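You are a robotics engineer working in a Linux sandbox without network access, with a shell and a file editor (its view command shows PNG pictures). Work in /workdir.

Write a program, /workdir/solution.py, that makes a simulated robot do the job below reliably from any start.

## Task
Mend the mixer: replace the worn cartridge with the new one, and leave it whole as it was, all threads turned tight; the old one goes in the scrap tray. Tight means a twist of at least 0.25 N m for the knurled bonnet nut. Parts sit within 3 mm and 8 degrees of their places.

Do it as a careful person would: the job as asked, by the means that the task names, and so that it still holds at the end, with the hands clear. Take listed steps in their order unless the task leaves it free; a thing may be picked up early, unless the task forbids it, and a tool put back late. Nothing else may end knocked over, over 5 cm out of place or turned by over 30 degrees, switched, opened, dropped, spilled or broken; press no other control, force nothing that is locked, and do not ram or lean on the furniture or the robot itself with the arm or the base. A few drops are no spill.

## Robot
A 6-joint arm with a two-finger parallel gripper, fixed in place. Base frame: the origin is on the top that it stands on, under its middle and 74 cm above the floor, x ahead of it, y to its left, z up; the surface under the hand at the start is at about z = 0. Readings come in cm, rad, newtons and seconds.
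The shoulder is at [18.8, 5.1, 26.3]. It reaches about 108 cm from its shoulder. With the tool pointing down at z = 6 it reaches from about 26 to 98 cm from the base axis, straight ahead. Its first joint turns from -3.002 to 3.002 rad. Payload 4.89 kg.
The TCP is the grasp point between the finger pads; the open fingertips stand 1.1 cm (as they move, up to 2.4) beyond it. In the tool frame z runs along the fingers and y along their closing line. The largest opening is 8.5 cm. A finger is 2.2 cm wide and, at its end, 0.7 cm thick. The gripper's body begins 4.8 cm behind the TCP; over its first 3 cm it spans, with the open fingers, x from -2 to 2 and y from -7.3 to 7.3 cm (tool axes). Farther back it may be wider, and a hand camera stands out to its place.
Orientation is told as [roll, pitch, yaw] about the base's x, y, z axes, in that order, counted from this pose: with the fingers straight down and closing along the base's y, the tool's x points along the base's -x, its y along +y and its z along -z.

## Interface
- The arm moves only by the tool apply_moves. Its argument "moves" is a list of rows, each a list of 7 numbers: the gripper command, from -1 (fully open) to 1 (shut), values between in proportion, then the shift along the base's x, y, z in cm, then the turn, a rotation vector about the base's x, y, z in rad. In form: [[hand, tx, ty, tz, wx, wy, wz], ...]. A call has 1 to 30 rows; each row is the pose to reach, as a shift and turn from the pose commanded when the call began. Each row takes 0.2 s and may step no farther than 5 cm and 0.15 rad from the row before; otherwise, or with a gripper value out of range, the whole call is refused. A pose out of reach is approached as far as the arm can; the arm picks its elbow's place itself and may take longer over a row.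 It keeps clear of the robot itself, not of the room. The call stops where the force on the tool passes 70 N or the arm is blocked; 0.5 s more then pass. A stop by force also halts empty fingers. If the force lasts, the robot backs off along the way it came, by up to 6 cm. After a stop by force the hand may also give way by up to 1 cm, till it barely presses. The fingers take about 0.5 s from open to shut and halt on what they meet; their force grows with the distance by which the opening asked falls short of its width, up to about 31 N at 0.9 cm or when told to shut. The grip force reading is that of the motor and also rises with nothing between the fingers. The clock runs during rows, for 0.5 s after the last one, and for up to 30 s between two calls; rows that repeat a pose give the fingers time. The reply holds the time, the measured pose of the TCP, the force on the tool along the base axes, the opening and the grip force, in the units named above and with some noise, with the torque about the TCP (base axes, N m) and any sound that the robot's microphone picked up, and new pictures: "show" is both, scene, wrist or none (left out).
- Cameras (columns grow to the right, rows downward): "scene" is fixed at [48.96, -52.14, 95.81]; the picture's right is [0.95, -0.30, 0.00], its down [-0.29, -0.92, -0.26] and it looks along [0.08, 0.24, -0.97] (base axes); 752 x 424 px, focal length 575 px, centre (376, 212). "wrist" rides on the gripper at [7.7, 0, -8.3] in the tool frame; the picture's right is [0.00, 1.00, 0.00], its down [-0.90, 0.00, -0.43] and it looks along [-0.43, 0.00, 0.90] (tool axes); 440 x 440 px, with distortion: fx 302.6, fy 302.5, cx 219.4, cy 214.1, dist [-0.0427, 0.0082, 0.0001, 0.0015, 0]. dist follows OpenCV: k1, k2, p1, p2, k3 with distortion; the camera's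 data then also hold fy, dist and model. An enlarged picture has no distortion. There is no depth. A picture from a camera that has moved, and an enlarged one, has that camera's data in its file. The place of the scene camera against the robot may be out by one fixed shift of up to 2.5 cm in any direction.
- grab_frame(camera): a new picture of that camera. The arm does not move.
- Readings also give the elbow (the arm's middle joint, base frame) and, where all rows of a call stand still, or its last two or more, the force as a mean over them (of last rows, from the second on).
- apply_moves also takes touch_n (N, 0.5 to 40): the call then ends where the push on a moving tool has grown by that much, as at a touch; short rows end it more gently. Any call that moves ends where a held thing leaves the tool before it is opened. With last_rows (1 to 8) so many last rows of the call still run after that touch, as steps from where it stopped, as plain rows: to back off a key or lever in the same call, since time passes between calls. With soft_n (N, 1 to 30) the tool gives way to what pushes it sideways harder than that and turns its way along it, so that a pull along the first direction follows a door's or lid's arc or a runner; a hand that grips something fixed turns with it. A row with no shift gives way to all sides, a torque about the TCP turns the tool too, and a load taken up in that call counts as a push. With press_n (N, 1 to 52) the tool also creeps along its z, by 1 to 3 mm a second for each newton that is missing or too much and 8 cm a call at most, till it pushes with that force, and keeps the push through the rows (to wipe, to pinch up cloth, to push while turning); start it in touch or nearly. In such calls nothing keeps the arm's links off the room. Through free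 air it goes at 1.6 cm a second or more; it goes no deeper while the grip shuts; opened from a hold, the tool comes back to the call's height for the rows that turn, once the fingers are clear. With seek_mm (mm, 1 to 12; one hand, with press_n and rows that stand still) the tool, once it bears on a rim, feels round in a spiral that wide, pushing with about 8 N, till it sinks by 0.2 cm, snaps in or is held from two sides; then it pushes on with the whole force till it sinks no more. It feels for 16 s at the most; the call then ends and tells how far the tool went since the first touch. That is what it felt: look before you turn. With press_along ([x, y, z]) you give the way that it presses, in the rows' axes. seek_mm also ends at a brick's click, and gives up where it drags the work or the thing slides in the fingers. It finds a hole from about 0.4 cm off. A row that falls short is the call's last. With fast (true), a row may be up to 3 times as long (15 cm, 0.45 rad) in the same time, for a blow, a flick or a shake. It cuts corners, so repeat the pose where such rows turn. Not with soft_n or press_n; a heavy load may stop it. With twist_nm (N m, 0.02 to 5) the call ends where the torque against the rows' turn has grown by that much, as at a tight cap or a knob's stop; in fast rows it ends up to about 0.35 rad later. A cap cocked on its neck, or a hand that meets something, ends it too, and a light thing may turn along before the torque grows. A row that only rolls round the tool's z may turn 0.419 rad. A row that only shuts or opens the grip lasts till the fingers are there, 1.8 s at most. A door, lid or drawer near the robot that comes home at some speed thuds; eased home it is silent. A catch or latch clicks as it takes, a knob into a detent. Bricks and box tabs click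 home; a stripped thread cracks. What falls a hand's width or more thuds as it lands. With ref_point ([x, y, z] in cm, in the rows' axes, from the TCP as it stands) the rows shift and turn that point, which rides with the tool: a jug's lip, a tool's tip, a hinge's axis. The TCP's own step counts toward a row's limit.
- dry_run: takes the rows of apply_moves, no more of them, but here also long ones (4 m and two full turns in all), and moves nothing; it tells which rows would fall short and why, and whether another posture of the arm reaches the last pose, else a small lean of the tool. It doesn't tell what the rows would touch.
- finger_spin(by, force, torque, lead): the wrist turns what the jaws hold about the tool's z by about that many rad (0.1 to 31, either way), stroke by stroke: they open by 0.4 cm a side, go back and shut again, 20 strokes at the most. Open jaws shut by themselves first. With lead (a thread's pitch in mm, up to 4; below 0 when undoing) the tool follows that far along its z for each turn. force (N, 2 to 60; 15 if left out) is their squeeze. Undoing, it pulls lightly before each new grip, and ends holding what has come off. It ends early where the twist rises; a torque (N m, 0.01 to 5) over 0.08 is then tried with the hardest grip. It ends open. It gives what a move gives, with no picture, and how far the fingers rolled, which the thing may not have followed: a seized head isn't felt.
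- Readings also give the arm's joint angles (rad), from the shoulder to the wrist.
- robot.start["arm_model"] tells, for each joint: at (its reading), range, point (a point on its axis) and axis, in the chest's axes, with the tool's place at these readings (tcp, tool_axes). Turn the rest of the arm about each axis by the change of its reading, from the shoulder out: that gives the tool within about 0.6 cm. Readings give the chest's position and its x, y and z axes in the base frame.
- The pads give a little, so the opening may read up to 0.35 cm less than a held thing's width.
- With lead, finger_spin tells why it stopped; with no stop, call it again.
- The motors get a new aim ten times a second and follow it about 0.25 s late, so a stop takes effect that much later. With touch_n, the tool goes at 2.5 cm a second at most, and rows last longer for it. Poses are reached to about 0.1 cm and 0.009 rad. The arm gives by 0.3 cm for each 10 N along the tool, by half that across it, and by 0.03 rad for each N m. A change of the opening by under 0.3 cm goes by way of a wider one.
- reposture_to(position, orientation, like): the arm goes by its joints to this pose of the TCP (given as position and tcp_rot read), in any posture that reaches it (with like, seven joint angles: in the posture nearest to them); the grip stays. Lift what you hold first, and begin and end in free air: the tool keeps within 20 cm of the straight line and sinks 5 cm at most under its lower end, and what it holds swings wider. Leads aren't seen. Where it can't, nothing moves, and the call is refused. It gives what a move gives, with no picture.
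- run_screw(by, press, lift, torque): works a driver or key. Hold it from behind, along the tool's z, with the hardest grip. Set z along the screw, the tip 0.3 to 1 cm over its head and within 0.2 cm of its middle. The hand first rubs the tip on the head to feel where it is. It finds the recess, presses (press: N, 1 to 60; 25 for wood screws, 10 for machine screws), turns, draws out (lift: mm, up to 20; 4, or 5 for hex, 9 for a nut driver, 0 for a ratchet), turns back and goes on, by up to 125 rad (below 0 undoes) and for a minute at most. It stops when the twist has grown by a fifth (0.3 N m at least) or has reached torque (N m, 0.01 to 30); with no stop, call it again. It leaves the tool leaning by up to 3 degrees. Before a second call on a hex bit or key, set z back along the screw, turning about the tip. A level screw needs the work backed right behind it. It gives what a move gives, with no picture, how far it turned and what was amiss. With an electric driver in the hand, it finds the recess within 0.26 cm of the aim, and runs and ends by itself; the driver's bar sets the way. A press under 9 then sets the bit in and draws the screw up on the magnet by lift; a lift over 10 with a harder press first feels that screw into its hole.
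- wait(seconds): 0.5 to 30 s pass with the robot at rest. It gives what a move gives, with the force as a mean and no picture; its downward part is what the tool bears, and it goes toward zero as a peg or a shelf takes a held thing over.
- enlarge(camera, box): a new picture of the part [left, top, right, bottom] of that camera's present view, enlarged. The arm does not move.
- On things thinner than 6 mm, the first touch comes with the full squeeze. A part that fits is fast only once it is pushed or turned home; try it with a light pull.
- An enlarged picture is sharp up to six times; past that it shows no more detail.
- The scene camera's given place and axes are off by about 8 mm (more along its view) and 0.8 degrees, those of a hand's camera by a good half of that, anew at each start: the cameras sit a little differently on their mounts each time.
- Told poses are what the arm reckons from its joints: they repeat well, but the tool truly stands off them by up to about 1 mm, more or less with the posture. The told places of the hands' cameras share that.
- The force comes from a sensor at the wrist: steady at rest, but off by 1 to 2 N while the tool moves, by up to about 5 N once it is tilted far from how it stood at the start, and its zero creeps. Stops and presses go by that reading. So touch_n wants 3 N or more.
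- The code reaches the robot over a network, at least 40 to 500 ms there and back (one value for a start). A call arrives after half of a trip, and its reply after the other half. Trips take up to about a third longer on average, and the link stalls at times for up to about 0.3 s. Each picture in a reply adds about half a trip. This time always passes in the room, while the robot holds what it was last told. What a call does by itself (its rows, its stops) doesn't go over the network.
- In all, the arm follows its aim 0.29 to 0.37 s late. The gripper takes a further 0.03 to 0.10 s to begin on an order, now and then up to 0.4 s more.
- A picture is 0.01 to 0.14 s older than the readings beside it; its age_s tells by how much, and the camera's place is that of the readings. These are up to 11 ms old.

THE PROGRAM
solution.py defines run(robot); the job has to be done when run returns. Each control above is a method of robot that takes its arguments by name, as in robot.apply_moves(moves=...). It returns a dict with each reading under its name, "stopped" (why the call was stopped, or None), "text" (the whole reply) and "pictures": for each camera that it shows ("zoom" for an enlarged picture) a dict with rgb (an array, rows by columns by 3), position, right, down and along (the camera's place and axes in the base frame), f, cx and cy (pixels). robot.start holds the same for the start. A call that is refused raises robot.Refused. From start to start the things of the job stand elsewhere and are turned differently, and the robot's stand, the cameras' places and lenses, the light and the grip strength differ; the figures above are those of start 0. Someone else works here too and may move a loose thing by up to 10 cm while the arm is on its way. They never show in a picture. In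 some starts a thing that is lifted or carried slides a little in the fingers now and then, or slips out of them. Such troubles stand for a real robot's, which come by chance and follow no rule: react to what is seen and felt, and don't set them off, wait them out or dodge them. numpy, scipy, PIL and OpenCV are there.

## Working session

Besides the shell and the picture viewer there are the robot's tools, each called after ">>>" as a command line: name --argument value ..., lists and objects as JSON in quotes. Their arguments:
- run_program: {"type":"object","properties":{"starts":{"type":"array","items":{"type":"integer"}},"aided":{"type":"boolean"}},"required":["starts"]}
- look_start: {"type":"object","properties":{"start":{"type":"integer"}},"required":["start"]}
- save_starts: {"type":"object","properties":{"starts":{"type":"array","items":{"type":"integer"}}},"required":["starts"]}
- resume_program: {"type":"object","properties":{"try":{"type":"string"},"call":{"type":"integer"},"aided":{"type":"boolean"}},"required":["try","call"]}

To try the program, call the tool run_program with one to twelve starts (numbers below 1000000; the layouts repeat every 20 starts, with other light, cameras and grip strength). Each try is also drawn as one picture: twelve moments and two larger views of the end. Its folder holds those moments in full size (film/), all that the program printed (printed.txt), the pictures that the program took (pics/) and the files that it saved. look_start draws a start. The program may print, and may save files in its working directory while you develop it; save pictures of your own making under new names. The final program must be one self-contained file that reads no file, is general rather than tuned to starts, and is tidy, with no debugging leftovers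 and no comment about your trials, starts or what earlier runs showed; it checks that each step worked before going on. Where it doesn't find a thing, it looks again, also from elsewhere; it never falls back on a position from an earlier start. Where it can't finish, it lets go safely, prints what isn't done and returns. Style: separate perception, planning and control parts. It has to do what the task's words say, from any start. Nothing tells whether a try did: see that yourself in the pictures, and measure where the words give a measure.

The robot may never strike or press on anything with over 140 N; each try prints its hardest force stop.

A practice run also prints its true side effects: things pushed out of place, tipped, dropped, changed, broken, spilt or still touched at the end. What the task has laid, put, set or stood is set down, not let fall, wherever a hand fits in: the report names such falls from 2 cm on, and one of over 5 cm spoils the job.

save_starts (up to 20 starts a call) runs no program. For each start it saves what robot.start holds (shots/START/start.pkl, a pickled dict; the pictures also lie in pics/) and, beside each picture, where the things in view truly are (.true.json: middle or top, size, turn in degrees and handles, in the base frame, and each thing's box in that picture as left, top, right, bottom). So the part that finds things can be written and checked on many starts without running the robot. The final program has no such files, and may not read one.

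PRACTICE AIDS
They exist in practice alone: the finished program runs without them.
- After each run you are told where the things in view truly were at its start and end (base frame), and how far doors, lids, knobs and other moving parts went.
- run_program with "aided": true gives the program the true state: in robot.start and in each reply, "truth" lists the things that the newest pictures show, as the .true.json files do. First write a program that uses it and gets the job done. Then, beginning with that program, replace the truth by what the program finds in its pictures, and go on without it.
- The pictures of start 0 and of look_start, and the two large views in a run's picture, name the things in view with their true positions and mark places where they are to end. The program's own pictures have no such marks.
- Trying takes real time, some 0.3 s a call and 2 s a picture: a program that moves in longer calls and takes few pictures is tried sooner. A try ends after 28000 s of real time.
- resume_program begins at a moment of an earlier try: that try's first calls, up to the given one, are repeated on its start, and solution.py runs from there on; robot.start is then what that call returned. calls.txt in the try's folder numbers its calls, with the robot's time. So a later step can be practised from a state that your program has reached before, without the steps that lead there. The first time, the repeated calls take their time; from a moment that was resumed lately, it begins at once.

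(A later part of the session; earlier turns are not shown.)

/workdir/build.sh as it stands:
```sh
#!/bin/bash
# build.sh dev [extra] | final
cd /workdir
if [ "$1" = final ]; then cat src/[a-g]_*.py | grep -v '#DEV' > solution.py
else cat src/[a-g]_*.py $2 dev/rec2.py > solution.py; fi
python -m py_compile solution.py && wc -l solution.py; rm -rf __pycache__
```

View /workdir/runs/069_start441/film.png

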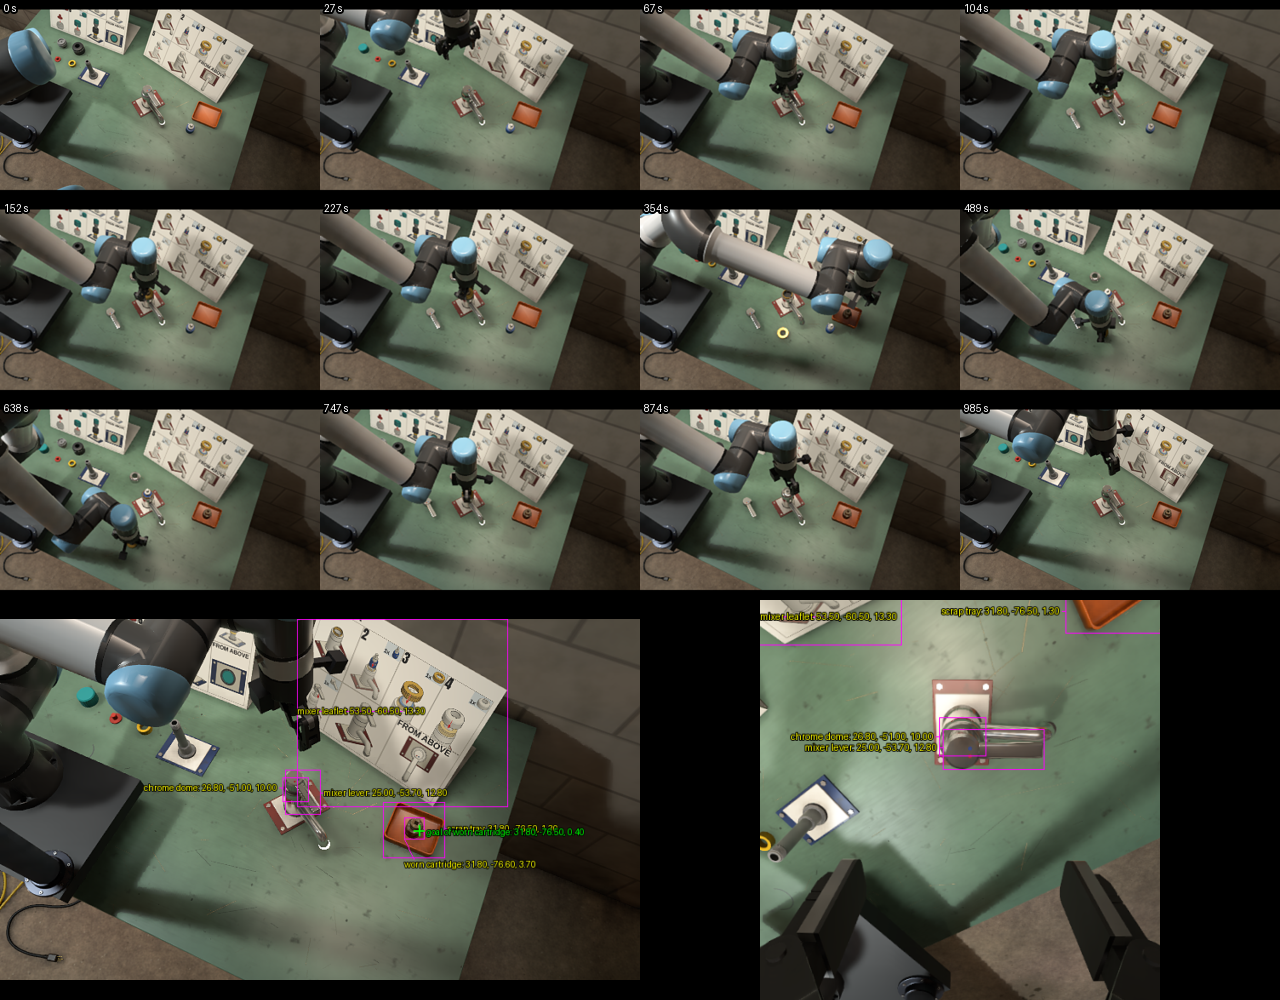

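```bash
cd /workdir && ./build.sh final && awk 'length>120' solution.py; grep -nE 'DEV|truth|open\(|pickle|dbg' solution.py; python -m pyflakes solution.py 2>&1 | head; sed -n 1,520p solution.py
```

```text
2053 solution.py
python3.13: No module named pyflakes
"""Replace the cartridge of a mixer tap.

The lever, the dome and the bonnet nut come off and are laid on free spots of the bench, the worn
cartridge goes in the scrap tray, the new one goes in with its lug in the slot, and the tap is built
up again. Lengths are in cm, angles in rad and forces in N, all in the robot's base frame.
"""
import functools
import itertools
import math
import re
from dataclasses import dataclass, replace

import cv2
import numpy as np
from scipy import ndimage, optimize, spatial
from scipy.spatial.transform import Rotation

TURN = 2 * math.pi
QUARTER = math.pi / 2
AHEAD, LEFT, UP = np.eye(3)


class Trouble(Exception):
    """A step cannot be done."""


class Setback(Exception):
    """A step went wrong and can be tried again."""


# ======================================================================================
# Geometry
# ======================================================================================

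def wrap(angle):
    return (angle + math.pi) % TURN - math.pi


def heading(yaw):
    return np.array([math.cos(yaw), math.sin(yaw)])


def bearing_of(vector):
    return math.atan2(vector[1], vector[0])


def at(xy, z):
    return np.array([xy[0], xy[1], z], float)


def apart(a, b):
    """The distance between two points as seen from above."""
    return math.hypot(a[0] - b[0], a[1] - b[1])


def unit(vectors):
    return vectors / np.maximum(np.linalg.norm(vectors, axis=-1, keepdims=True), 1e-9)


def turned(rotvec):
    return cv2.Rodrigues(np.asarray(rotvec, float))[0]


def spread(low, high, spacing):
    """Evenly spaced values between two bounds, half a step off each."""
    count = max(1, round(abs(high - low) / spacing))
    return low + (high - low) * (np.arange(count) + 0.5) / count


@dataclass(frozen=True, eq=False)
class Place:
    """A frame: its origin, and its axes as columns."""
    origin: np.ndarray
    axes: np.ndarray

    @staticmethod
    def upright(origin, yaw=0.0):
        return Place(np.asarray(origin, float), turned(yaw * UP))

    def __call__(self, points):
        return self.origin + np.asarray(points) @ self.axes.T

    def __matmul__(self, inner):
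        return Place(self(inner.origin), self.axes @ inner.axes)

    @property
    def inverse(self):
        return Place(-self.origin @ self.axes, self.axes.T)

    @property
    def yaw(self):
        return bearing_of(self.axes[:, 0])

    @property
    def slant(self):
        """How far its z axis is from pointing up."""
        return math.acos(np.clip(self.axes[2, 2], -1, 1))

    def shifted(self, shift):
        return Place(self.origin + shift, self.axes)

    def swung(self, rotvec, pivot):
        turn = turned(rotvec)
        return Place(pivot + turn @ (self.origin - pivot), turn @ self.axes)


FINGERS_DOWN = np.diag([-1.0, 1.0, -1.0])
FULL_OPENING = 8.5
PAD_HALF = 1.1
HAND_LENGTH = 24.0      # from the TCP back to the wrist's bend
CAMERA_POINT = np.array([7.7, 0.0, -8.3])


def fingertips(opening):
    """How far the fingertips stand beyond the TCP; they swing forward as they shut."""
    return math.sqrt(5.7 ** 2 - (opening / 2 - 0.6) ** 2) - 3.28


@dataclass(frozen=True, eq=False)
class Pose:
    """A pose of the hand. At yaw 0 its camera looks toward +x; a positive tilt raises the camera's side.

    The yaw is not wrapped: it also tells how the wrist is wound.
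    """
    point: np.ndarray
    yaw: float
    tilt: float = 0.0

    @property
    def axes(self):
        return turned(self.yaw * UP) @ turned(self.tilt * LEFT) @ FINGERS_DOWN

    @property
    def place(self):
        return Place(self.point, self.axes)

    def at_height(self, z):
        return replace(self, point=at(self.point, z))

    def shifted(self, shift):
        return replace(self, point=self.point + shift)

    def raised(self, dz):
        return self.shifted(dz * UP)

    def backed(self, distance):
        return self.shifted(-distance * self.axes[:, 2])

    def resembles(self, other):
        turn = math.hypot(wrap(self.yaw - other.yaw), self.tilt - other.tilt)
        return np.linalg.norm(self.point - other.point) < 1.5 and turn < 0.25

    def wound_near(self, yaw):
        return replace(self, yaw=yaw + wrap(self.yaw - yaw))

    def toward(self, other, share):
        return Pose(self.point + share * (other.point - self.point),
                    self.yaw + share * (other.yaw - self.yaw), self.tilt + share * (other.tilt - self.tilt))


# ======================================================================================
# The mixer and its parts
# ======================================================================================

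SPACING = 0.2


class Lathe:
    """A solid of revolution. Its profile of (radius, height) runs out along the foot and up the outside."""

    def __init__(self, colour, profile):
        self.colour = colour
        corners = np.array(profile, float)
        sides = np.roll(corners, -1, 0) - corners
        outward = unit(sides[:, ::-1] * [1, -1])
        self.creases, self.before, self.after = self._revolve(zip(corners, np.roll(outward, 1, 0), outward), SPACING)
        self.bands = np.array([(corner + share * side, normal) for corner, side, normal in zip(corners, sides, outward)
                               for share in spread(0, 1, SPACING / np.linalg.norm(side))])
        self.skin, self.normals = self._revolve(self.bands, 5 * SPACING)
        section = np.zeros((800, 800), np.uint8)
        cv2.fillPoly(section, [np.round(corners * 100 + [0, 50]).astype(np.int32)], 1)
        self.section = cv2.erode(section, np.ones((5, 5))).astype(bool)

    @staticmethod
    def _revolve(entries, spacing):
        """Carries each entry, a point of the profile with its normals, round the axis."""
        return np.swapaxes([[at(out * heading(angle), up) for out, up in entry] for entry in entries if entry[0][0] > 0
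                            for angle in spread(0, TURN, spacing / entry[0][0])], 0, 1)

    def contains(self, points):
        row, column = points[..., 2] * 100 + 50.5, np.hypot(points[..., 0], points[..., 1]) * 100 + 0.5
        return self.section[np.clip(row, 0, 799).astype(int), np.clip(column, 0, 799).astype(int)]

    def edges(self, eye):
        """Points and tangents of the sharp creases, and of the lines where the surface turns away from the eye."""
        sight = eye - self.creases
        rims = self.creases[((self.before * self.after).sum(1) < 0.85)
                            | ((sight * self.before).sum(1) * (sight * self.after).sum(1) < 0)]
        radius, z = self.bands[self.bands[:, 1, 0] > 0.99, 0].T
        away = max(math.hypot(eye[0], eye[1]), 1e-6)
        flanks = [at(r * heading(bearing_of(eye) + side * math.acos(r / away)), h)
                  for side in (1, -1) for r, h in zip(radius, z) if r < away]
        return np.vstack([rims, *flanks]), np.vstack([unit(np.cross(UP, rims))] + [UP] * len(flanks))


class Block:
    """A box between two corners, with its edges rounded by a radius."""

    def __init__(self, colour, low, high, rounding=0.0):
        self.colour, self.low, self.high, self.rounding = colour, np.array(low), np.array(high), rounding
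        creases, skin = [], []
        for axis, direction in enumerate(np.eye(3)):
            along = [spread(a, b, SPACING) if k == axis else (a, b) for k, (a, b) in enumerate(zip(low, high))]
            creases += [(point, direction, self._face(point, axis - 1), self._face(point, axis - 2))
                        for point in itertools.product(*along)]
            across = [(a, b) if k == axis else spread(a, b, min(0.5, (b - a) / 3))
                      for k, (a, b) in enumerate(zip(low, high))]
            skin += [(point, self._face(point, axis)) for point in itertools.product(*across)]
        self.creases, self.tangents, self.before, self.after = np.swapaxes(creases, 0, 1)
        self.skin, self.normals = np.swapaxes(skin, 0, 1)

    def _face(self, point, axis):
        return np.eye(3)[axis] * (1 if point[axis] == self.high[axis] else -1)

    def contains(self, points):
        inset = 0.02 + 0.45 * self.rounding
        return ((points > self.low + inset) & (points < self.high - inset)).all(-1)

    def edges(self, eye):
        """Points and tangents of the edges. A rounded one shows only where the surface turns away from the eye."""
        if not self.rounding:
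            return self.creases, self.tangents
        before, after = (((eye - self.creases) * face).sum(1, keepdims=True) for face in (self.before, self.after))
        grazing = unit(np.abs(after) * self.before + np.abs(before) * self.after)
        points = self.creases + self.rounding * (grazing - self.before - self.after)
        shown = (before * after < 0).ravel()
        return points[shown], self.tangents[shown]


@dataclass(eq=False)
class Part:
    """A part in its own frame: the origin in the middle of its foot, z along the mixer's axis, x toward the spout."""
    name: str
    solids: list
    seat: float             # the height of its foot in the whole mixer
    width: float            # its width where it is held when upright
    spare: float            # how much of it then stays below the fingertips
    waists: tuple           # the heights, with its widths there, at which it can be held when it has fallen over
    lying: tuple = (0,)     # the rolls about its axis, in degrees, at which it can lie on its side
    keyed: bool = False     # whether it fits at one yaw only

    def __post_init__(self):
        self.hull = np.vstack([points for solid in self.solids for points in (solid.creases[::2], solid.skin)])
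        self.height = self.hull[:, 2].max()
        self.middle = (self.hull.min(0) + self.hull.max(0)) / 2
        self.radius = np.linalg.norm(self.hull - self.middle, axis=1).max()

    def _in_sight(self, points, eye):
        rays = points[:, None] + unit(eye - points)[:, None] * np.arange(0.06, 5, 0.15)[:, None]
        return ~np.any([solid.contains(rays).any(1) for solid in self.solids], 0)

    def edges(self, eye):
        """The edges that show from a point: points and tangents."""
        points, tangents = (np.vstack(column) for column in zip(*(solid.edges(eye) for solid in self.solids)))
        seen = self._in_sight(points, eye)
        return points[seen], tangents[seen]

    def patches(self, eye, up):
        """The surface points that show from a point, by colour. Chrome that mirrors the bench is left out."""
        for solid in self.solids:
            sight = unit(eye - solid.skin)
            facing = (sight * solid.normals).sum(1)
            seen = facing > 0.25
            if solid.colour == "chrome":
                seen &= (2 * facing[:, None] * solid.normals - sight) @ up > 0.3
            yield solid.colour, solid.skin[seen][self._in_sight(solid.skin[seen], eye)]

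    def resting(self, axes, xy, floor=0.0):
        """Its place when it rests on a level, turned so, with its middle over a point."""
        return Place(at(xy[:2] - (axes @ self.middle)[:2], floor - (self.hull @ axes[2]).min()), axes)

    def attitudes(self):
        """The ways in which it can rest, each as its axes at all yaws."""
        yaws = np.arange(0, TURN, 0.6 / self.radius)
        flat = [np.eye(3)] + [turned(math.pi * AHEAD)] * int(self.height < self.width)
        lying = [turned(QUARTER * AHEAD) @ turned(math.radians(roll) * UP) for roll in self.lying]
        return ([[turned(yaw * UP) @ axes for yaw in (yaws if self.keyed else [0.0])] for axes in flat]
                + [[turned(yaw * UP) @ axes for yaw in yaws] for axes in lying])


def cartridge(body, top):
    return [Lathe(body, [(0, 0), (1.5, 0), (1.75, 0.3), (1.75, 3.14), (1.2, 3.2), (0, 3.2)]),
            Lathe(top, [(0, 3.2), (1.2, 3.2), (1.2, 4.7), (0, 4.7)]),
            Block(top, (-0.44, -0.44, 4.7), (0.44, 0.44, 6.53)),
            Block(top, (1.73, -0.27, 2.2), (2.03, 0.27, 3.1))]


BAR = Block("chrome", (1.4, -0.8, 1.7), (8.35, 0.8, 2.3), 0.15)
LEVER = Part("lever", [Lathe("chrome", [(0, 0), (1.893, 0), (1.893, 2.21), (1.594, 2.52), (0, 2.52)]), BAR],
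             seat=11.5, width=3.8, spare=0.25, waists=((0.3, 3.8),), lying=(-8, 188), keyed=True)
DOME = Part("dome", [Lathe("chrome", [(2.38, 0), (2.56, 0), (2.56, 1.55), (2.48, 1.92), (2.25, 2.2), (1.85, 2.4),
                                      (1.295, 2.45), (1.295, 2.33), (2.0, 2.1), (2.38, 1.6)])],
            seat=8.8, width=5.1, spare=0.25, waists=((0.7, 5.1),))
NUT = Part("nut", [Lathe("brass", [(2.05, 0), (2.305, 0), (2.305, 1.5), (1.25, 1.5), (1.25, 1.1), (2.05, 1.1)])],
           seat=8.9, width=4.6, spare=0.2, waists=((0.75, 4.6),))
WORN = Part("worn cartridge", cartridge("rust", "rust"),
            seat=6.8, width=2.4, spare=3.42, waists=((4.7, 2.4), (2.0, 3.5), (0.8, 3.5)), lying=(-45,))
NEW = Part("new cartridge", cartridge("blue", "white"),
           seat=6.8, width=0.9, spare=4.88, waists=WORN.waists, lying=(-45,), keyed=True)

DOTS = np.array([[0.8, -0.4, 2.53], [0.8, 0.4, 2.53]])      # the red and the blue one, on the lever
PLATE_HALF, PLATE_TOP = (4.2, 6.2), 0.3                     # along and across the spout
BODY_RADIUS, BODY_TOP = 2.7, 10.0
SPOUT_REACH, SPOUT_HALF, SPOUT_BOTTOM, SPOUT_TOP = 13.0, 1.1, 2.9, 7.1
SPOUT_AXIS = ((2.0, 0, 4.0), (10.0, 0, 5.7), (11.5, 0, 3.0))
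THREAD_LEAD, THREAD_TURNS = 0.15, 3.05
TRAY_HALF, TRAY_FLOOR, TRAY_TOP = (5.5, 4.5), 0.4, 2.5
BENCH_HUE = np.array([-0.24, -0.12])                        # log(R/G) and log(B/G) under white light


# ======================================================================================
# Perception
# ======================================================================================

RESTING = (2, 2, 0.2, 0.05, 0.05, 0.5)      # how far a fit may shift and turn a part that rests on a level
PROPPED = (1, 1, 1, 0.3, 0.3, 0.3)          # and one that leans or hangs on something


def sample(field, pixels):
    """The field's values at the pixels; 0 outside the picture."""
    flat = np.clip(pixels, -9, 9999).astype(np.float32).reshape(-1, pixels.shape[-2], 2)
    values = cv2.remap(field.astype(np.float32, copy=False), flat, None, cv2.INTER_LINEAR)
    return values.reshape(pixels.shape[:-1] + field.shape[2:])


class View:
    """A picture with its camera. Its colours are balanced so that the bench has its own green."""

    def __init__(self, picture, cast=None):
        self.told = Place(np.array(picture["position"], float),
                          np.array([picture["right"], picture["down"], picture["along"]], float).T)
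        self.camera = self.told
        self.focal = np.array([picture["f"], picture.get("fy", picture["f"])])
        self.middle = np.array([picture["cx"], picture["cy"]]) - 0.5
        self.dist = picture.get("dist")
        self.size = np.array(picture["rgb"].shape[1::-1])
        self.rgb = cv2.GaussianBlur(picture["rgb"].astype(np.float32), (0, 0), 0.8)
        self.log = np.log(self.rgb + 6)
        hue = self.log[..., ::2] - self.log[..., 1:2]
        if cast is None:
            greenish = (hue @ [1.2, 0.8] < -0.2) & (hue.max(-1) < 0.1) & (self.rgb[..., 1] > 45)
            cast = np.median(hue[greenish], 0) - BENCH_HUE if greenish.mean() > 0.02 else np.zeros(2)
        self.cast = cast
        self.redness, self.blueness = np.moveaxis(hue - cast.astype(np.float32), -1, 0)
        self.clear = np.ones(self.redness.shape, np.uint8)
        self._jaws, self._colours, self._edges = None, {}, None

    def remount(self, mount):
        """Corrects the told place of the camera by a shift and a turn in the camera's own axes."""
        self.camera = self.told @ Place(mount[:3], turned(mount[3:]))
        return self

    def hide(self, points):
        """Marks the pixels that a convex body covers."""
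        cv2.fillConvexPoly(self.clear, cv2.convexHull(np.round(self.project(points)).astype(np.int32)), 0)

    def hide_fingers(self, hand, opening):
        """Marks the pixels that the fingers cover."""
        tip, gap = fingertips(opening) + 0.1, opening / 2 - 0.15
        pad = [(x, gap + y, tip - z) for x in (-1.25, 1.25) for y, z in ((0, 0), (0.9, 0), (2, 4), (0, 4))]
        link = [(x, y, z) for x in (-1.6, 1.6)
                for y, z in ((gap + 0.5, tip - 1.6), (gap + 1.8, tip - 1.6), (8, -5), (0, -6), (gap, tip - 4))]
        for piece, side in itertools.product((pad, link), (1, -1)):
            self.hide(hand(np.array(piece) * [1, side, 1]))
        self._jaws = hand, opening, 1 - self.clear
        return self

    def hide_mixer(self, mixer):
        """Marks the pixels that the mixer's body and spout cover."""
        girth = [NUT.width / 2 * heading(angle) for angle in spread(0, TURN, 0.3)]
        self.hide(mixer([at(xy, z) for xy in girth for z in (1, BODY_TOP)]))
        ball = (SPOUT_HALF + 0.1) * unit(np.array(list(itertools.product(range(-2, 3), repeat=3))))
        for ends in itertools.pairwise(SPOUT_AXIS):
            self.hide(mixer(np.vstack([ball + end for end in ends])))
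        return self

    def sees(self, points):
        """Which points are in the picture and not hidden."""
        pixels = self.project(points)
        seen = sample(self.clear, pixels) > 0.9
        if self._jaws is not None:
            hand, opening, fingers = self._jaws
            between = np.abs(hand.inverse(points)[..., 1]) < opening / 2 - 0.1
            seen |= between & (sample(fingers, pixels) > 0.05)
        return seen

    def project(self, points):
        local = self.camera.inverse(points)
        xy = local[..., :2] / np.maximum(local[..., 2:], 0.1)
        if self.dist is not None:
            k1, k2, p1, p2, _ = self.dist
            x, y = np.clip(xy[..., 0], -1.2, 1.2), np.clip(xy[..., 1], -1.2, 1.2)
            r2 = x * x + y * y
            xy = xy * (1 + k1 * r2 + k2 * r2 * r2)[..., None] + np.stack(
                [2 * p1 * x * y + p2 * (r2 + 2 * x * x), p1 * (r2 + 2 * y * y) + 2 * p2 * x * y], -1)
        return self.middle + self.focal * xy

    def on_level(self, pixel, z):
        """The point at height z that a pixel shows."""
        xy = (np.asarray(pixel, float) - self.middle) / self.focal
        if self.dist is not None:
            xy = cv2.undistortPoints(xy.reshape(1, 1, 2), np.eye(3), np.asarray(self.dist, float)).ravel()
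        ray = self.camera.axes @ np.r_[xy, 1.0]
        return self.camera.origin + ray * (z - self.camera.origin[2]) / min(ray[2], -1e-3)

    def scale(self, point):
        """Pixels per cm at a point."""
        return self.focal[0] / max(self.camera.inverse(point)[2], 0.1)

    def across(self, points, tangents):
        """The directions in the picture across lines through the points."""
        return unit(self.project(points + 0.01 * tangents) - self.project(points))[:, ::-1] * [1, -1]

    def colour(self, name):
        """How surely each pixel has the colour, from 0 to 1."""
        if name not in self._colours:
            r, b = self.redness, self.blueness
            margins = {
                "bench": (-r - 0.12, r + 0.8, 0.06 - b, (b + 0.45) / 2),
                "red": (r - 0.14, (b + 0.12 + 0.25 * r) / 2, (0.3 - b) / 2),
                "orange": ((r - 0.25) / 2, (-b - 0.02 - 0.25 * r) / 2, (r + 0.55 * b) / 2),
                "blue": ((b - 0.2) / 2, (b - r - 0.3) / 2),
                "brass": ((-b - 0.22) / 2, r + 0.02, (-0.6 * b - r) / 2),
                "white": (r + 0.12, 0.3 - r, (0.2 - b) / 2, (b + 0.35) / 2),
                "chrome": (r + 0.12, 0.45 - r, (0.3 - b) / 2, (b + 0.4) / 2),
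                "rust": (r + 0.02, 0.7 - r, (-b - 0.05) / 2),
            }[name]
            sure = np.clip(0.5 + np.minimum.reduce(margins) / 0.08, 0, 1)
            self._colours[name] = (sure * self.clear).astype(np.float32)
        return self._colours[name]

    @property
    def edges(self):
        if self._edges is None:
            self._edges = Edges(self)
        return self._edges


class Edges:
    """The edges of a picture, to a fraction of a pixel and with their directions."""

    BINS = 12

    def __init__(self, view):
        tone = np.sqrt(cv2.GaussianBlur(view.rgb, (0, 0), 0.7) + 4)
        slope = cv2.Sobel(tone, -1, 1, 0) + 1j * cv2.Sobel(tone, -1, 0, 1)
        doubled = (slope * slope).sum(-1)
        strength, angle = np.sqrt(np.abs(doubled)), np.angle(doubled) / 2
        pixels = np.stack(np.meshgrid(np.arange(view.size[0]), np.arange(view.size[1])), -1)
        normals = np.stack([np.cos(angle), np.sin(angle)], -1)
        before, after = sample(strength, pixels - normals), sample(strength, pixels + normals)
        floor = np.maximum(3 * np.median(strength), 1.25 * cv2.GaussianBlur(strength, (0, 0), 3))
        ridge = (strength > before) & (strength >= after) & (strength > floor)
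        offset = (after - before)[ridge] / (2 * (2 * strength - before - after)[ridge])
        self.pixels = pixels[ridge] + normals[ridge] * offset[:, None]
        self.angles = angle[ridge]
        self.distance = np.array([
            cv2.distanceTransform((~ridge | (np.abs(np.sin(angle - k * math.pi / self.BINS)) > 0.3)).astype(np.uint8),
                                  cv2.DIST_L2, 3) for k in range(self.BINS)])
        self.tree = spatial.cKDTree(self._key(self.pixels, self.angles))

    @staticmethod
    def _key(pixels, angles):
        return np.c_[pixels, 6 * np.cos(2 * angles), 6 * np.sin(2 * angles)]

    def gaps(self, pixels, normals):
        """How far the nearest edge of about the same direction is from each pixel."""
        bins = np.round(np.arctan2(normals[:, 1], normals[:, 0]) * self.BINS / math.pi).astype(int) % self.BINS
        index = np.clip(pixels + 0.5, 0, np.array(self.distance.shape[:0:-1]) - 1).astype(np.int32)
        return self.distance[bins, index[..., 1], index[..., 0]] + np.abs(pixels - index).max(-1)

    def nearest(self, pixels, normals, reach):
        """The nearest edge point of about the same direction for each pixel, and whether it is within reach."""
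        if not len(self.pixels):
            return pixels, np.zeros(len(pixels), bool)
        angles = np.arctan2(normals[:, 1], normals[:, 0])
        index = self.tree.query(self._key(pixels, angles))[1]
        way = self.pixels[index] - pixels
        near = (np.abs((way * normals).sum(1)) < reach) & (np.linalg.norm(way, axis=1) < reach + 2)
        return self.pixels[index], near & (np.abs(np.sin(self.angles[index] - angles)) < 0.35)


class Grid:
    """A square map of the bench round a point."""

    def __init__(self, middle, half, cell):
        count = round(half / cell)
        self.cell, self.corner = cell, np.asarray(middle[:2], float) - count * cell
        steps = np.arange(2 * count + 1) * cell
        self.xy = self.corner + np.stack(np.meshgrid(steps, steps, indexing="ij"), -1)

    def pixels(self, view, z):
        return view.project(np.dstack([self.xy, np.full(self.xy.shape[:2], z)]))

    def index(self, points):
        index = np.round((np.asarray(points)[..., :2] - self.corner) / self.cell).astype(int)
        return tuple(np.moveaxis(np.clip(index, 0, len(self.xy) - 1), -1, 0))

    def distance(self, point):
        return np.linalg.norm(self.xy - point[:2], axis=-1)

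    def peak(self, layer):
        index = np.unravel_index(np.argmax(layer), layer.shape)
        return layer[index], self.xy[index]


def mean_over(layer, stencil):
    return cv2.filter2D(layer, -1, (stencil / stencil.sum()).astype(np.float32), borderType=cv2.BORDER_CONSTANT)
```

```bash
cd /workdir && sed -n 1290,1700p solution.py
```

```text
    def _setting_pose(self, xy, yaw, tilt, floor):
        """The pose at which the held part, or else a fingertip, just touches a level with its middle over a point."""
        hand = Pose(np.zeros(3), yaw, tilt).place
        lowest = min((hand @ self.held)(self.part.hull)[:, 2].min(), hand(hand_points(4.0))[:, 2].min() - 0.05)
        return Pose(at(xy[:2] - (hand @ self.held)(self.part.middle)[:2], floor - lowest), yaw, tilt)

    def _setting_options(self, spots, tilt, floor):
        for (cost, xy), turn in itertools.product(spots, np.arange(-6, 6) * TURN / 12):
            pose = self._setting_pose(xy, self.arm.pose.yaw + turn, tilt, floor)
            opening = round(self.arm.width + FINGER_ROOM, 1)
            crowded = (self.crowding(pose.raised(0.2), opening, self.held, snug=True)
                       + self.crowding(pose.backed(RETREAT), FULL_OPENING))
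            yield cost + 0.3 * abs(turn) + crowded, pose

    def parking_pose(self, tilt):
        """A pose that puts the held part on a roomy spot of the bench, not far from the mixer; or None."""
        grid = self.bench.grid
        to_known = ndimage.distance_transform_edt((self.known == 0) & ~self.bench.shunned) * grid.cell
        to_other = ndimage.distance_transform_edt(self.bench.other == 0) * grid.cell
        from_mixer, from_arm = grid.distance(self.bench.mixer.origin), grid.distance(self.arm.kinematics.points[0])
        room = self.part.radius + 1.5
        cost = (np.maximum(room + 3.5 - to_known, 0) + 0.6 * np.maximum(13 - to_other, 0)
                + np.maximum(14 - from_mixer, 0) + 0.15 * from_mixer + 0.05 * grid.distance(self.arm.pose.point)
                + 0.5 * np.maximum(np.abs(from_arm - 58) - 18, 0))
        cost[(to_known < room) | (to_other < room)] = math.inf
        spots = []
        while len(spots) < 18 and cost.min() < math.inf:
            merit, xy = grid.peak(-cost)
            spots.append((-merit, xy))
            cost[grid.distance(xy) < 5] = math.inf

        def with_next_grips(pose):
            place = pose.place @ self.held
            over = at(place(self.part.height / 2 * UP), pose.point[2])
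            return [pose] + [Pose(over, pose.yaw + turn) for turn in (0.0, math.pi) if tilt or place.slant > 0.5]

        return self.first_within_reach(self._setting_options(spots, tilt, 0.0), with_next_grips)

    def scrapping_pose(self):
        """A pose that puts the held part in the tray, or None."""
        spots = [(0.5 * math.hypot(x, 2 * y), self.bench.tray((x, y, 0))) for x in (0, -2, 2) for y in (0, -1, 1)]
        return self.first_within_reach(self._setting_options(spots, level_tilt(self.held), TRAY_FLOOR))

    def fitting_pose(self, held):
        """The pose at which the held part is in its seat."""
        tilt = level_tilt(held)
        yaw = self.bench.mixer.yaw
        if self.part is not NUT:
            yaw -= (Pose(np.zeros(3), 0.0, tilt).place @ held).yaw
        hand = Pose(np.zeros(3), yaw, tilt)
        return replace(hand, point=self.bench.seat(self.part).origin - hand.place(held.origin))


def level_tilt(held):
    """The hand's tilt that makes up for a small swing of the held part between the pads."""
    tilt = math.atan2(held.axes[0, 2], -held.axes[2, 2])
    return tilt if 0.025 < abs(tilt) < 0.5 else 0.0


# ======================================================================================
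# Control
# ======================================================================================

FELL_SHORT = "it fell short"


class Arm:
    """Moves the hand to poses in the base frame, and keeps the latest readings."""

    def __init__(self, robot):
        self.robot = robot
        self.kinematics = Kinematics(robot.start)
        self.grip = -1.0
        self.sounds = []
        self._read(robot.start)
        self._adopt_measured(0.0)

    def _read(self, reply):
        self.angles = reply["tcp_rot"]
        self.hand = Place(np.array(reply["position"], float),
                          Rotation.from_euler("xyz", self.angles).as_matrix() @ FINGERS_DOWN)
        self.joints = np.array(reply["joint angles"], float)
        self.twist, self.width = reply["moment"][2], reply["width"]
        self.stopped = reply["stopped"] or (FELL_SHORT if "out of reach" in reply["text"] else "")
        self.sounds += re.findall(r"[a-z]+", str(reply.get("heard") or ""))

    def _adopt_measured(self, yaw):
        """After a stop the robot aims at where it is; the yaw tells roughly how the wrist is wound."""
        self.aim = self.hand
        tilt = self.angles[1] if abs(self.angles[1]) > 0.02 else 0.0
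        self.pose = Pose(self.hand.origin, self.angles[2], tilt).wound_near(yaw)

    def _row(self, start, end, share=1.0):
        turn = Rotation.from_matrix(end.axes @ start.axes.T).as_rotvec()
        return [float(v) for v in (self.grip, *(share * (end.origin - start.origin)), *(share * turn))]

    def _send(self, poses, **options):
        """One call through the poses. The robot's own aim is tracked, since rows are relative to it."""
        start, end = self.pose, poses[-1]
        self._straighten(max(0.148 - math.hypot(poses[0].yaw - start.yaw, poses[0].tilt - start.tilt), 0.008))
        self._read(self.robot.apply_moves(moves=[self._row(self.aim, pose.place) for pose in poses], **options))
        way = end.point - start.point
        if not self.stopped and np.linalg.norm(end.point - self.hand.origin) > 1.0:
            self.stopped = FELL_SHORT
        if "row's line" in self.stopped and way @ way > 1e-4:
            end = start.toward(end, (self.hand.origin - start.point) @ way / (way @ way))
        elif self.stopped or "press_n" in options:
            self._adopt_measured((start.yaw + end.yaw) / 2)
            return
        self.pose, self.aim = end, end.place

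    def _straighten(self, allowed):
        """Takes out a lean that a stop has left, if it is more than a move can take out as it begins."""
        lean = math.hypot(*self._row(self.aim, self.pose.place)[4:])
        if lean > allowed:
            shares = np.linspace(0, 1, math.ceil(lean / 0.1) + 1)[1:]
            self._read(self.robot.apply_moves(moves=[self._row(self.aim, self.pose.place, share) for share in shares]))
            self.aim = self.pose.place

    def reach(self, pose):
        return self.kinematics.reach(self.joints, self.pose, pose)

    def can_roll(self, poses):
        """Whether the wrist, once at the first pose, can turn on to the last."""
        reached = self.reach(poses[0])
        low, high = self.kinematics.limits[-1]
        return reached is not None and low + 0.15 < reached[1][-1] + poses[0].yaw - poses[-1].yaw < high - 0.15

    def would_pass(self, poses):
        """Asks the robot whether it gets through the poses; it also knows where it would meet itself."""
        rows = [self._row(self.aim, pose.place) for pose in poses]
        for row, pose in zip(rows, poses):
            turn = pose.yaw - self.pose.yaw
            if abs(turn) > 2 and row[6] * turn < 0:     # the wrist takes the long way round
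                row[4:] = [value * (1 - TURN / math.hypot(*row[4:])) for value in row[4:]]
        reply = self.robot.dry_run(moves=rows)
        return "every row is in reach" in reply["text"]

    def glide(self, end, step=3.0, turn=0.14, rest=0, **options):
        """Goes straight to the pose, with its yaw as it is wound. Tells whether it arrived."""
        start = self.pose
        angle = math.hypot(end.yaw - start.yaw, end.tilt - start.tilt)
        count = math.ceil(max(np.linalg.norm(end.point - start.point) / step, angle / turn, 1))
        poses = [start.toward(end, (k + 1) / count) for k in range(count)] + [end] * rest
        per_call = min(30, int(3.0 / max(angle / count, 0.01)))
        for first in range(0, len(poses), per_call):
            self._send(poses[first:first + per_call], **options)
            if self.stopped:
                return False
        return True

    def reposture(self, pose):
        """Goes to the pose by the joints, on a way that the robot finds round itself. Tells whether it arrived."""
        try:
            self._read(self.robot.reposture_to(position=pose.point.tolist(), like=self.joints.tolist(),
                                               orientation=[0.0, float(pose.tilt), float(wrap(pose.yaw))]))
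        except self.robot.Refused:
            return False
        self._adopt_measured(pose.yaw)
        return not self.stopped

    def roll(self, yaw):
        """Turns the empty, upright hand on the spot, at the wrist's own pace."""
        return self.glide(replace(self.pose, yaw=yaw), turn=0.38)

    def settle(self):
        """Takes out the last fraction of a millimetre between the hand, in free air, and its pose."""
        for _ in range(3):
            row = self._row(self.hand, self.pose.place, 0.7)
            if math.hypot(*row[1:3]) < 0.02 and math.hypot(*row[4:]) < 0.004:
                return
            self._read(self.robot.apply_moves(moves=[row]))

    def seek(self, reach_mm):
        """Feels round in a spiral, pressing lightly, till what the hand holds sinks."""
        self._read(self.robot.apply_moves(moves=[[self.grip, 0, 0, 0, 0, 0, 0]] * 2, press_n=5, seek_mm=reach_mm))
        self._adopt_measured(self.pose.yaw)

    def preset(self, opening):
        """Sets the opening that the fingers take during the next move."""
        self.grip = float(np.clip(1 - 2 * opening / FULL_OPENING, -1, 1))

    def fingers(self, opening):
        self.preset(opening)
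        self._send([self.pose])

    def squeeze(self, width):
        """Touches a thing of that width, then grips it with the whole force.

        Round a ring the fingers are told to shut no farther than that takes, so that they spare what is inside it.
        """
        self.fingers(width)
        self.fingers(width - 1.4 if width > 3 else 0.0)

    @property
    def empty(self):
        """Whether the fingers have shut as far as they were told."""
        return self.width < (1 - self.grip) * FULL_OPENING / 2 + 0.4

    def pause(self, seconds=0.5):
        self._read(self.robot.wait(seconds=seconds))

    def wrist_range(self):
        """The lowest and the highest yaw that the upright hand can take on this spot."""
        low, high = self.kinematics.limits[-1]
        middle = self.pose.yaw + self.joints[-1]
        return middle - high + 0.2, middle - low - 0.2


class Eyes:
    """Takes pictures, and applies what is known of the hand's camera to them."""

    def __init__(self, robot, arm):
        self.robot, self.arm = robot, arm
        self.first = View(robot.start["pictures"]["wrist"])
        self.on_hand = arm.hand.inverse @ self.first.told
        self.mount, self.cast = np.zeros(6), None

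    def _view(self, picture):
        return View(picture, self.cast).remount(self.mount).hide_fingers(self.arm.hand, self.arm.width)

    def scene(self):
        return View(self.robot.grab_frame(camera="scene")["pictures"]["scene"])

    def wide(self):
        return self._view(self.robot.grab_frame(camera="wrist")["pictures"]["wrist"])

    def close_up(self, point, radius):
        """An enlarged view of what lies within the radius of a point."""
        camera = self.arm.hand @ self.on_hand @ Place(self.mount[:3], turned(self.mount[3:]))
        local, size = camera.inverse(point), self.first.size
        half = min(size.min() // 2, round(self.first.focal[0] * radius / local[2]))
        middle = np.clip(np.round(self.first.middle + self.first.focal * local[:2] / local[2]), half, size - half)
        box = [int(v) for v in (*(middle - half), *(middle + half))]
        return self._view(self.robot.enlarge(camera="wrist", box=box)["pictures"]["zoom"])


class Hand:
    """Takes the hand about the bench, and grips, watches and lets go of parts."""

    def __init__(self, arm, eyes, bench):
        self.arm, self.eyes, self.bench = arm, eyes, bench
        self.part = self.held = None        # the part in the fingers, and its place in the tool frame

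    def planner(self, part=None):
        return Planner(self.bench, self.arm, part or self.part, self.held)

    @property
    def load(self):
        """The place of the held part in the base frame."""
        return self.arm.hand @ self.held

    def hold(self, part, held):
        self.part, self.held = part, held
        self.arm.sounds.clear()

    def _part_with(self):
        self.bench.places[self.part] = self.load
        self.part = self.held = None

    def check_load(self):
        """Looks at the held part and takes note of any slide. Tells whether it was recognised."""
        if self.arm.empty:
            self._part_with()
            raise Setback("it slipped out of the fingers")
        view = self.eyes.close_up(self.load(self.part.height / 2 * UP), 4.5)
        sighting = find_held(self.part, self.load, view, self.arm.hand)
        if sighting.sure:
            self.held = self.arm.hand.inverse @ sighting.place
        return sighting.sure

    def try_move(self, pose, **options):
        """Goes straight to the pose, and tells whether it arrived."""
        width = self.arm.width
        arrived = self.arm.glide(pose, **options)
        alarm = "left the tool" in self.arm.stopped
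        if self.part and (alarm or "thud" in self.arm.sounds or self.arm.empty or self.arm.width < width - 0.3):
            self.arm.pause(1.5)
            self.arm.sounds.clear()
            self.check_load()
            return self.try_move(pose, **options) if alarm else arrived
        return arrived

    def move(self, pose, **options):
        if not self.try_move(pose, **options):
            if self.arm.stopped != FELL_SHORT:
                self.bench.headroom = min(self.bench.headroom + 3, 6)
            raise Setback(f"the arm did not arrive ({self.arm.stopped})")

    def travel(self, pose):
        """Goes up as far as needed, and across to above the pose. Gives the pose as the wrist is then wound."""
        reached = self.arm.reach(pose)
        if reached is None:
            raise Setback("a pose is out of the arm's reach")
        planner = self.planner()
        lifted, across = planner.route(reached[0])
        if lifted.point[2] > self.arm.pose.point[2]:
            self.move(lifted, step=2.0)
        if planner.ventures(across):
            self.move(across, step=1.5, touch_n=10)
        else:
            self.move(across)
        return reached[0]

    def grasp(self, grip):
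        """Lowers the open fingers round a part and shuts them, at each of the grip's poses."""
        opening = grip.width + grip.room
        self.arm.preset(opening)
        first = self.travel(grip.poses[0])
        if not any(self.try_move(first, step=0.4, touch_n=push) or self.arm.hand.origin[2] < first.point[2] + 0.4
                   for push in (6, 4)):
            raise Setback("the fingers met something on their way down")
        for pose in grip.poses:
            if pose is not grip.poses[0]:
                self.arm.fingers(opening)
                self.arm.roll(first.yaw + pose.yaw - grip.poses[0].yaw)
            self.arm.settle()
            self.arm.squeeze(grip.width)
            if abs(self.arm.width - grip.width) > 0.3:
                width = self.arm.width
                self.arm.fingers(opening)
                raise Setback(f"the fingers shut to {width:.1f} cm and not to {grip.width:.1f} cm")

    def drag(self, first, last):
        """Presses the shut fingertips lightly on a part, and draws it along the bench."""
        self.arm.preset(0.0)
        pose = self.travel(first)
        self.try_move(pose.raised(1.0), step=0.4, touch_n=6)
        self.try_move(pose.raised(-0.6), step=0.1, touch_n=3.5)
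        self.try_move(self.arm.pose.raised(-0.25), step=0.1)
        self.try_move(self.arm.pose.shifted(last.point - first.point), step=0.2, touch_n=15)
        self.move(self.arm.pose.backed(RETREAT), step=1.0)

    def release(self):
        """Opens the fingers and draws them back off the part."""
        self._part_with()
        self.arm.fingers(self.arm.width + FINGER_ROOM)
        self.move(self.arm.pose.backed(RETREAT), step=1.0)

    def set_down(self, pose):
        """From above the pose, lowers the held part till it bears and lets go. Tells whether the way was free."""
        before = self.load(self.part.hull)[:, 2].min()
        recognised = self.check_load()
        pose = pose.raised(before - self.load(self.part.hull)[:, 2].min())
        if self.try_move(pose.raised(1.2), step=0.5, touch_n=5):
            self.try_move(pose.raised(-0.6), step=0.1, touch_n=3.5)
        elif recognised and self.check_load() and self.load(self.part.hull)[:, 2].min() > 1.5:
            return False
        self.release()
        return True


def survey_poses(arm, middle):
    """Poses from which the hand's camera sees the mixer and the bench from four sides."""
    yaws = np.mean(arm.wrist_range()) + QUARTER * np.array([1.5, 0.5, -0.5, -1.5])
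    return [Pose(at(middle - 4 * heading(yaw), SURVEY_HEIGHT), yaw) for yaw in yaws]


def fly(arm, pose):
    """Takes the hand to a pose high over everything, before the bench is known. Tells whether it arrived."""
    arm.glide(arm.pose.at_height(max(arm.pose.point[2], SURVEY_HEIGHT)))
    reached = arm.reach(pose)
    straight = reached is not None and arm.glide(reached[0])
    return straight or (arm.reposture(pose.raised(5.0)) and arm.glide(pose))


def mixer_guesses(arm, eyes):
    """Points where the mixer may be: first as seen from the start, then from other poses."""
    grid = Grid((35, 0), 75, 0.5)
    for bearing in (None, -0.7, 0.0, -1.4, 0.7, 1.4):
        if bearing is None or fly(arm, Pose(at(55 * heading(bearing), 42), bearing, 0.3)):
            found = [find_plate(view, grid, spread(0, math.pi, 0.1)) for view in (eyes.scene(), eyes.wide())]
            yield from (middle for score, middle, _ in sorted(found, key=lambda entry: -entry[0]) if score > 0.04)


def study_mixer(arm, eyes, guess):
    """Looks at the mixer from all round and calibrates the camera on it. Gives its place and a survey, or None."""
    if not fly(arm, Pose(at(guess, SURVEY_HEIGHT), arm.pose.yaw)):
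        return None
    score, middle, yaw = find_plate(eyes.wide(), Grid(guess, 25, 0.4), spread(0, math.pi, 0.07))
    if score < 0.08:
        return None
    survey, close_ups = [], []
    for pose in survey_poses(arm, middle):
        if arm.glide(pose):
            survey.append((pose, eyes.wide()))
            close_ups.append(eyes.close_up(at(middle, 3), 8.5))
    if not arm.glide(Pose(at(middle, LOOK_HEIGHT), arm.pose.yaw), step=2.0):
        return None
    for pose, _ in reversed(survey):
        if arm.roll(pose.yaw):
            close_ups.append(eyes.close_up(at(middle, 5), 8.5))
    fitted = calibrate(close_ups, middle, yaw)
    if fitted is None:
        return None
    mixer, eyes.mount = fitted
    eyes.cast = np.median([view.cast for _, view in survey], 0)
    return mixer, [(pose, view.remount(eyes.mount).hide_fingers(pose.place, arm.width)) for pose, view in survey]


class Scout:
    """Finds things by taking the hand's camera to where they may be."""

    def __init__(self, hand, survey):
        self.hand, self.arm, self.eyes, self.bench = hand, hand.arm, hand.eyes, hand.bench
        self.poses, self.views = zip(*survey)
        for view in self.views:
            self.bench.carve(view)
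        tray = find_tray(self.views, self.bench.grid)
        if tray is not None:
            self.bench.note_tray(tray)
```

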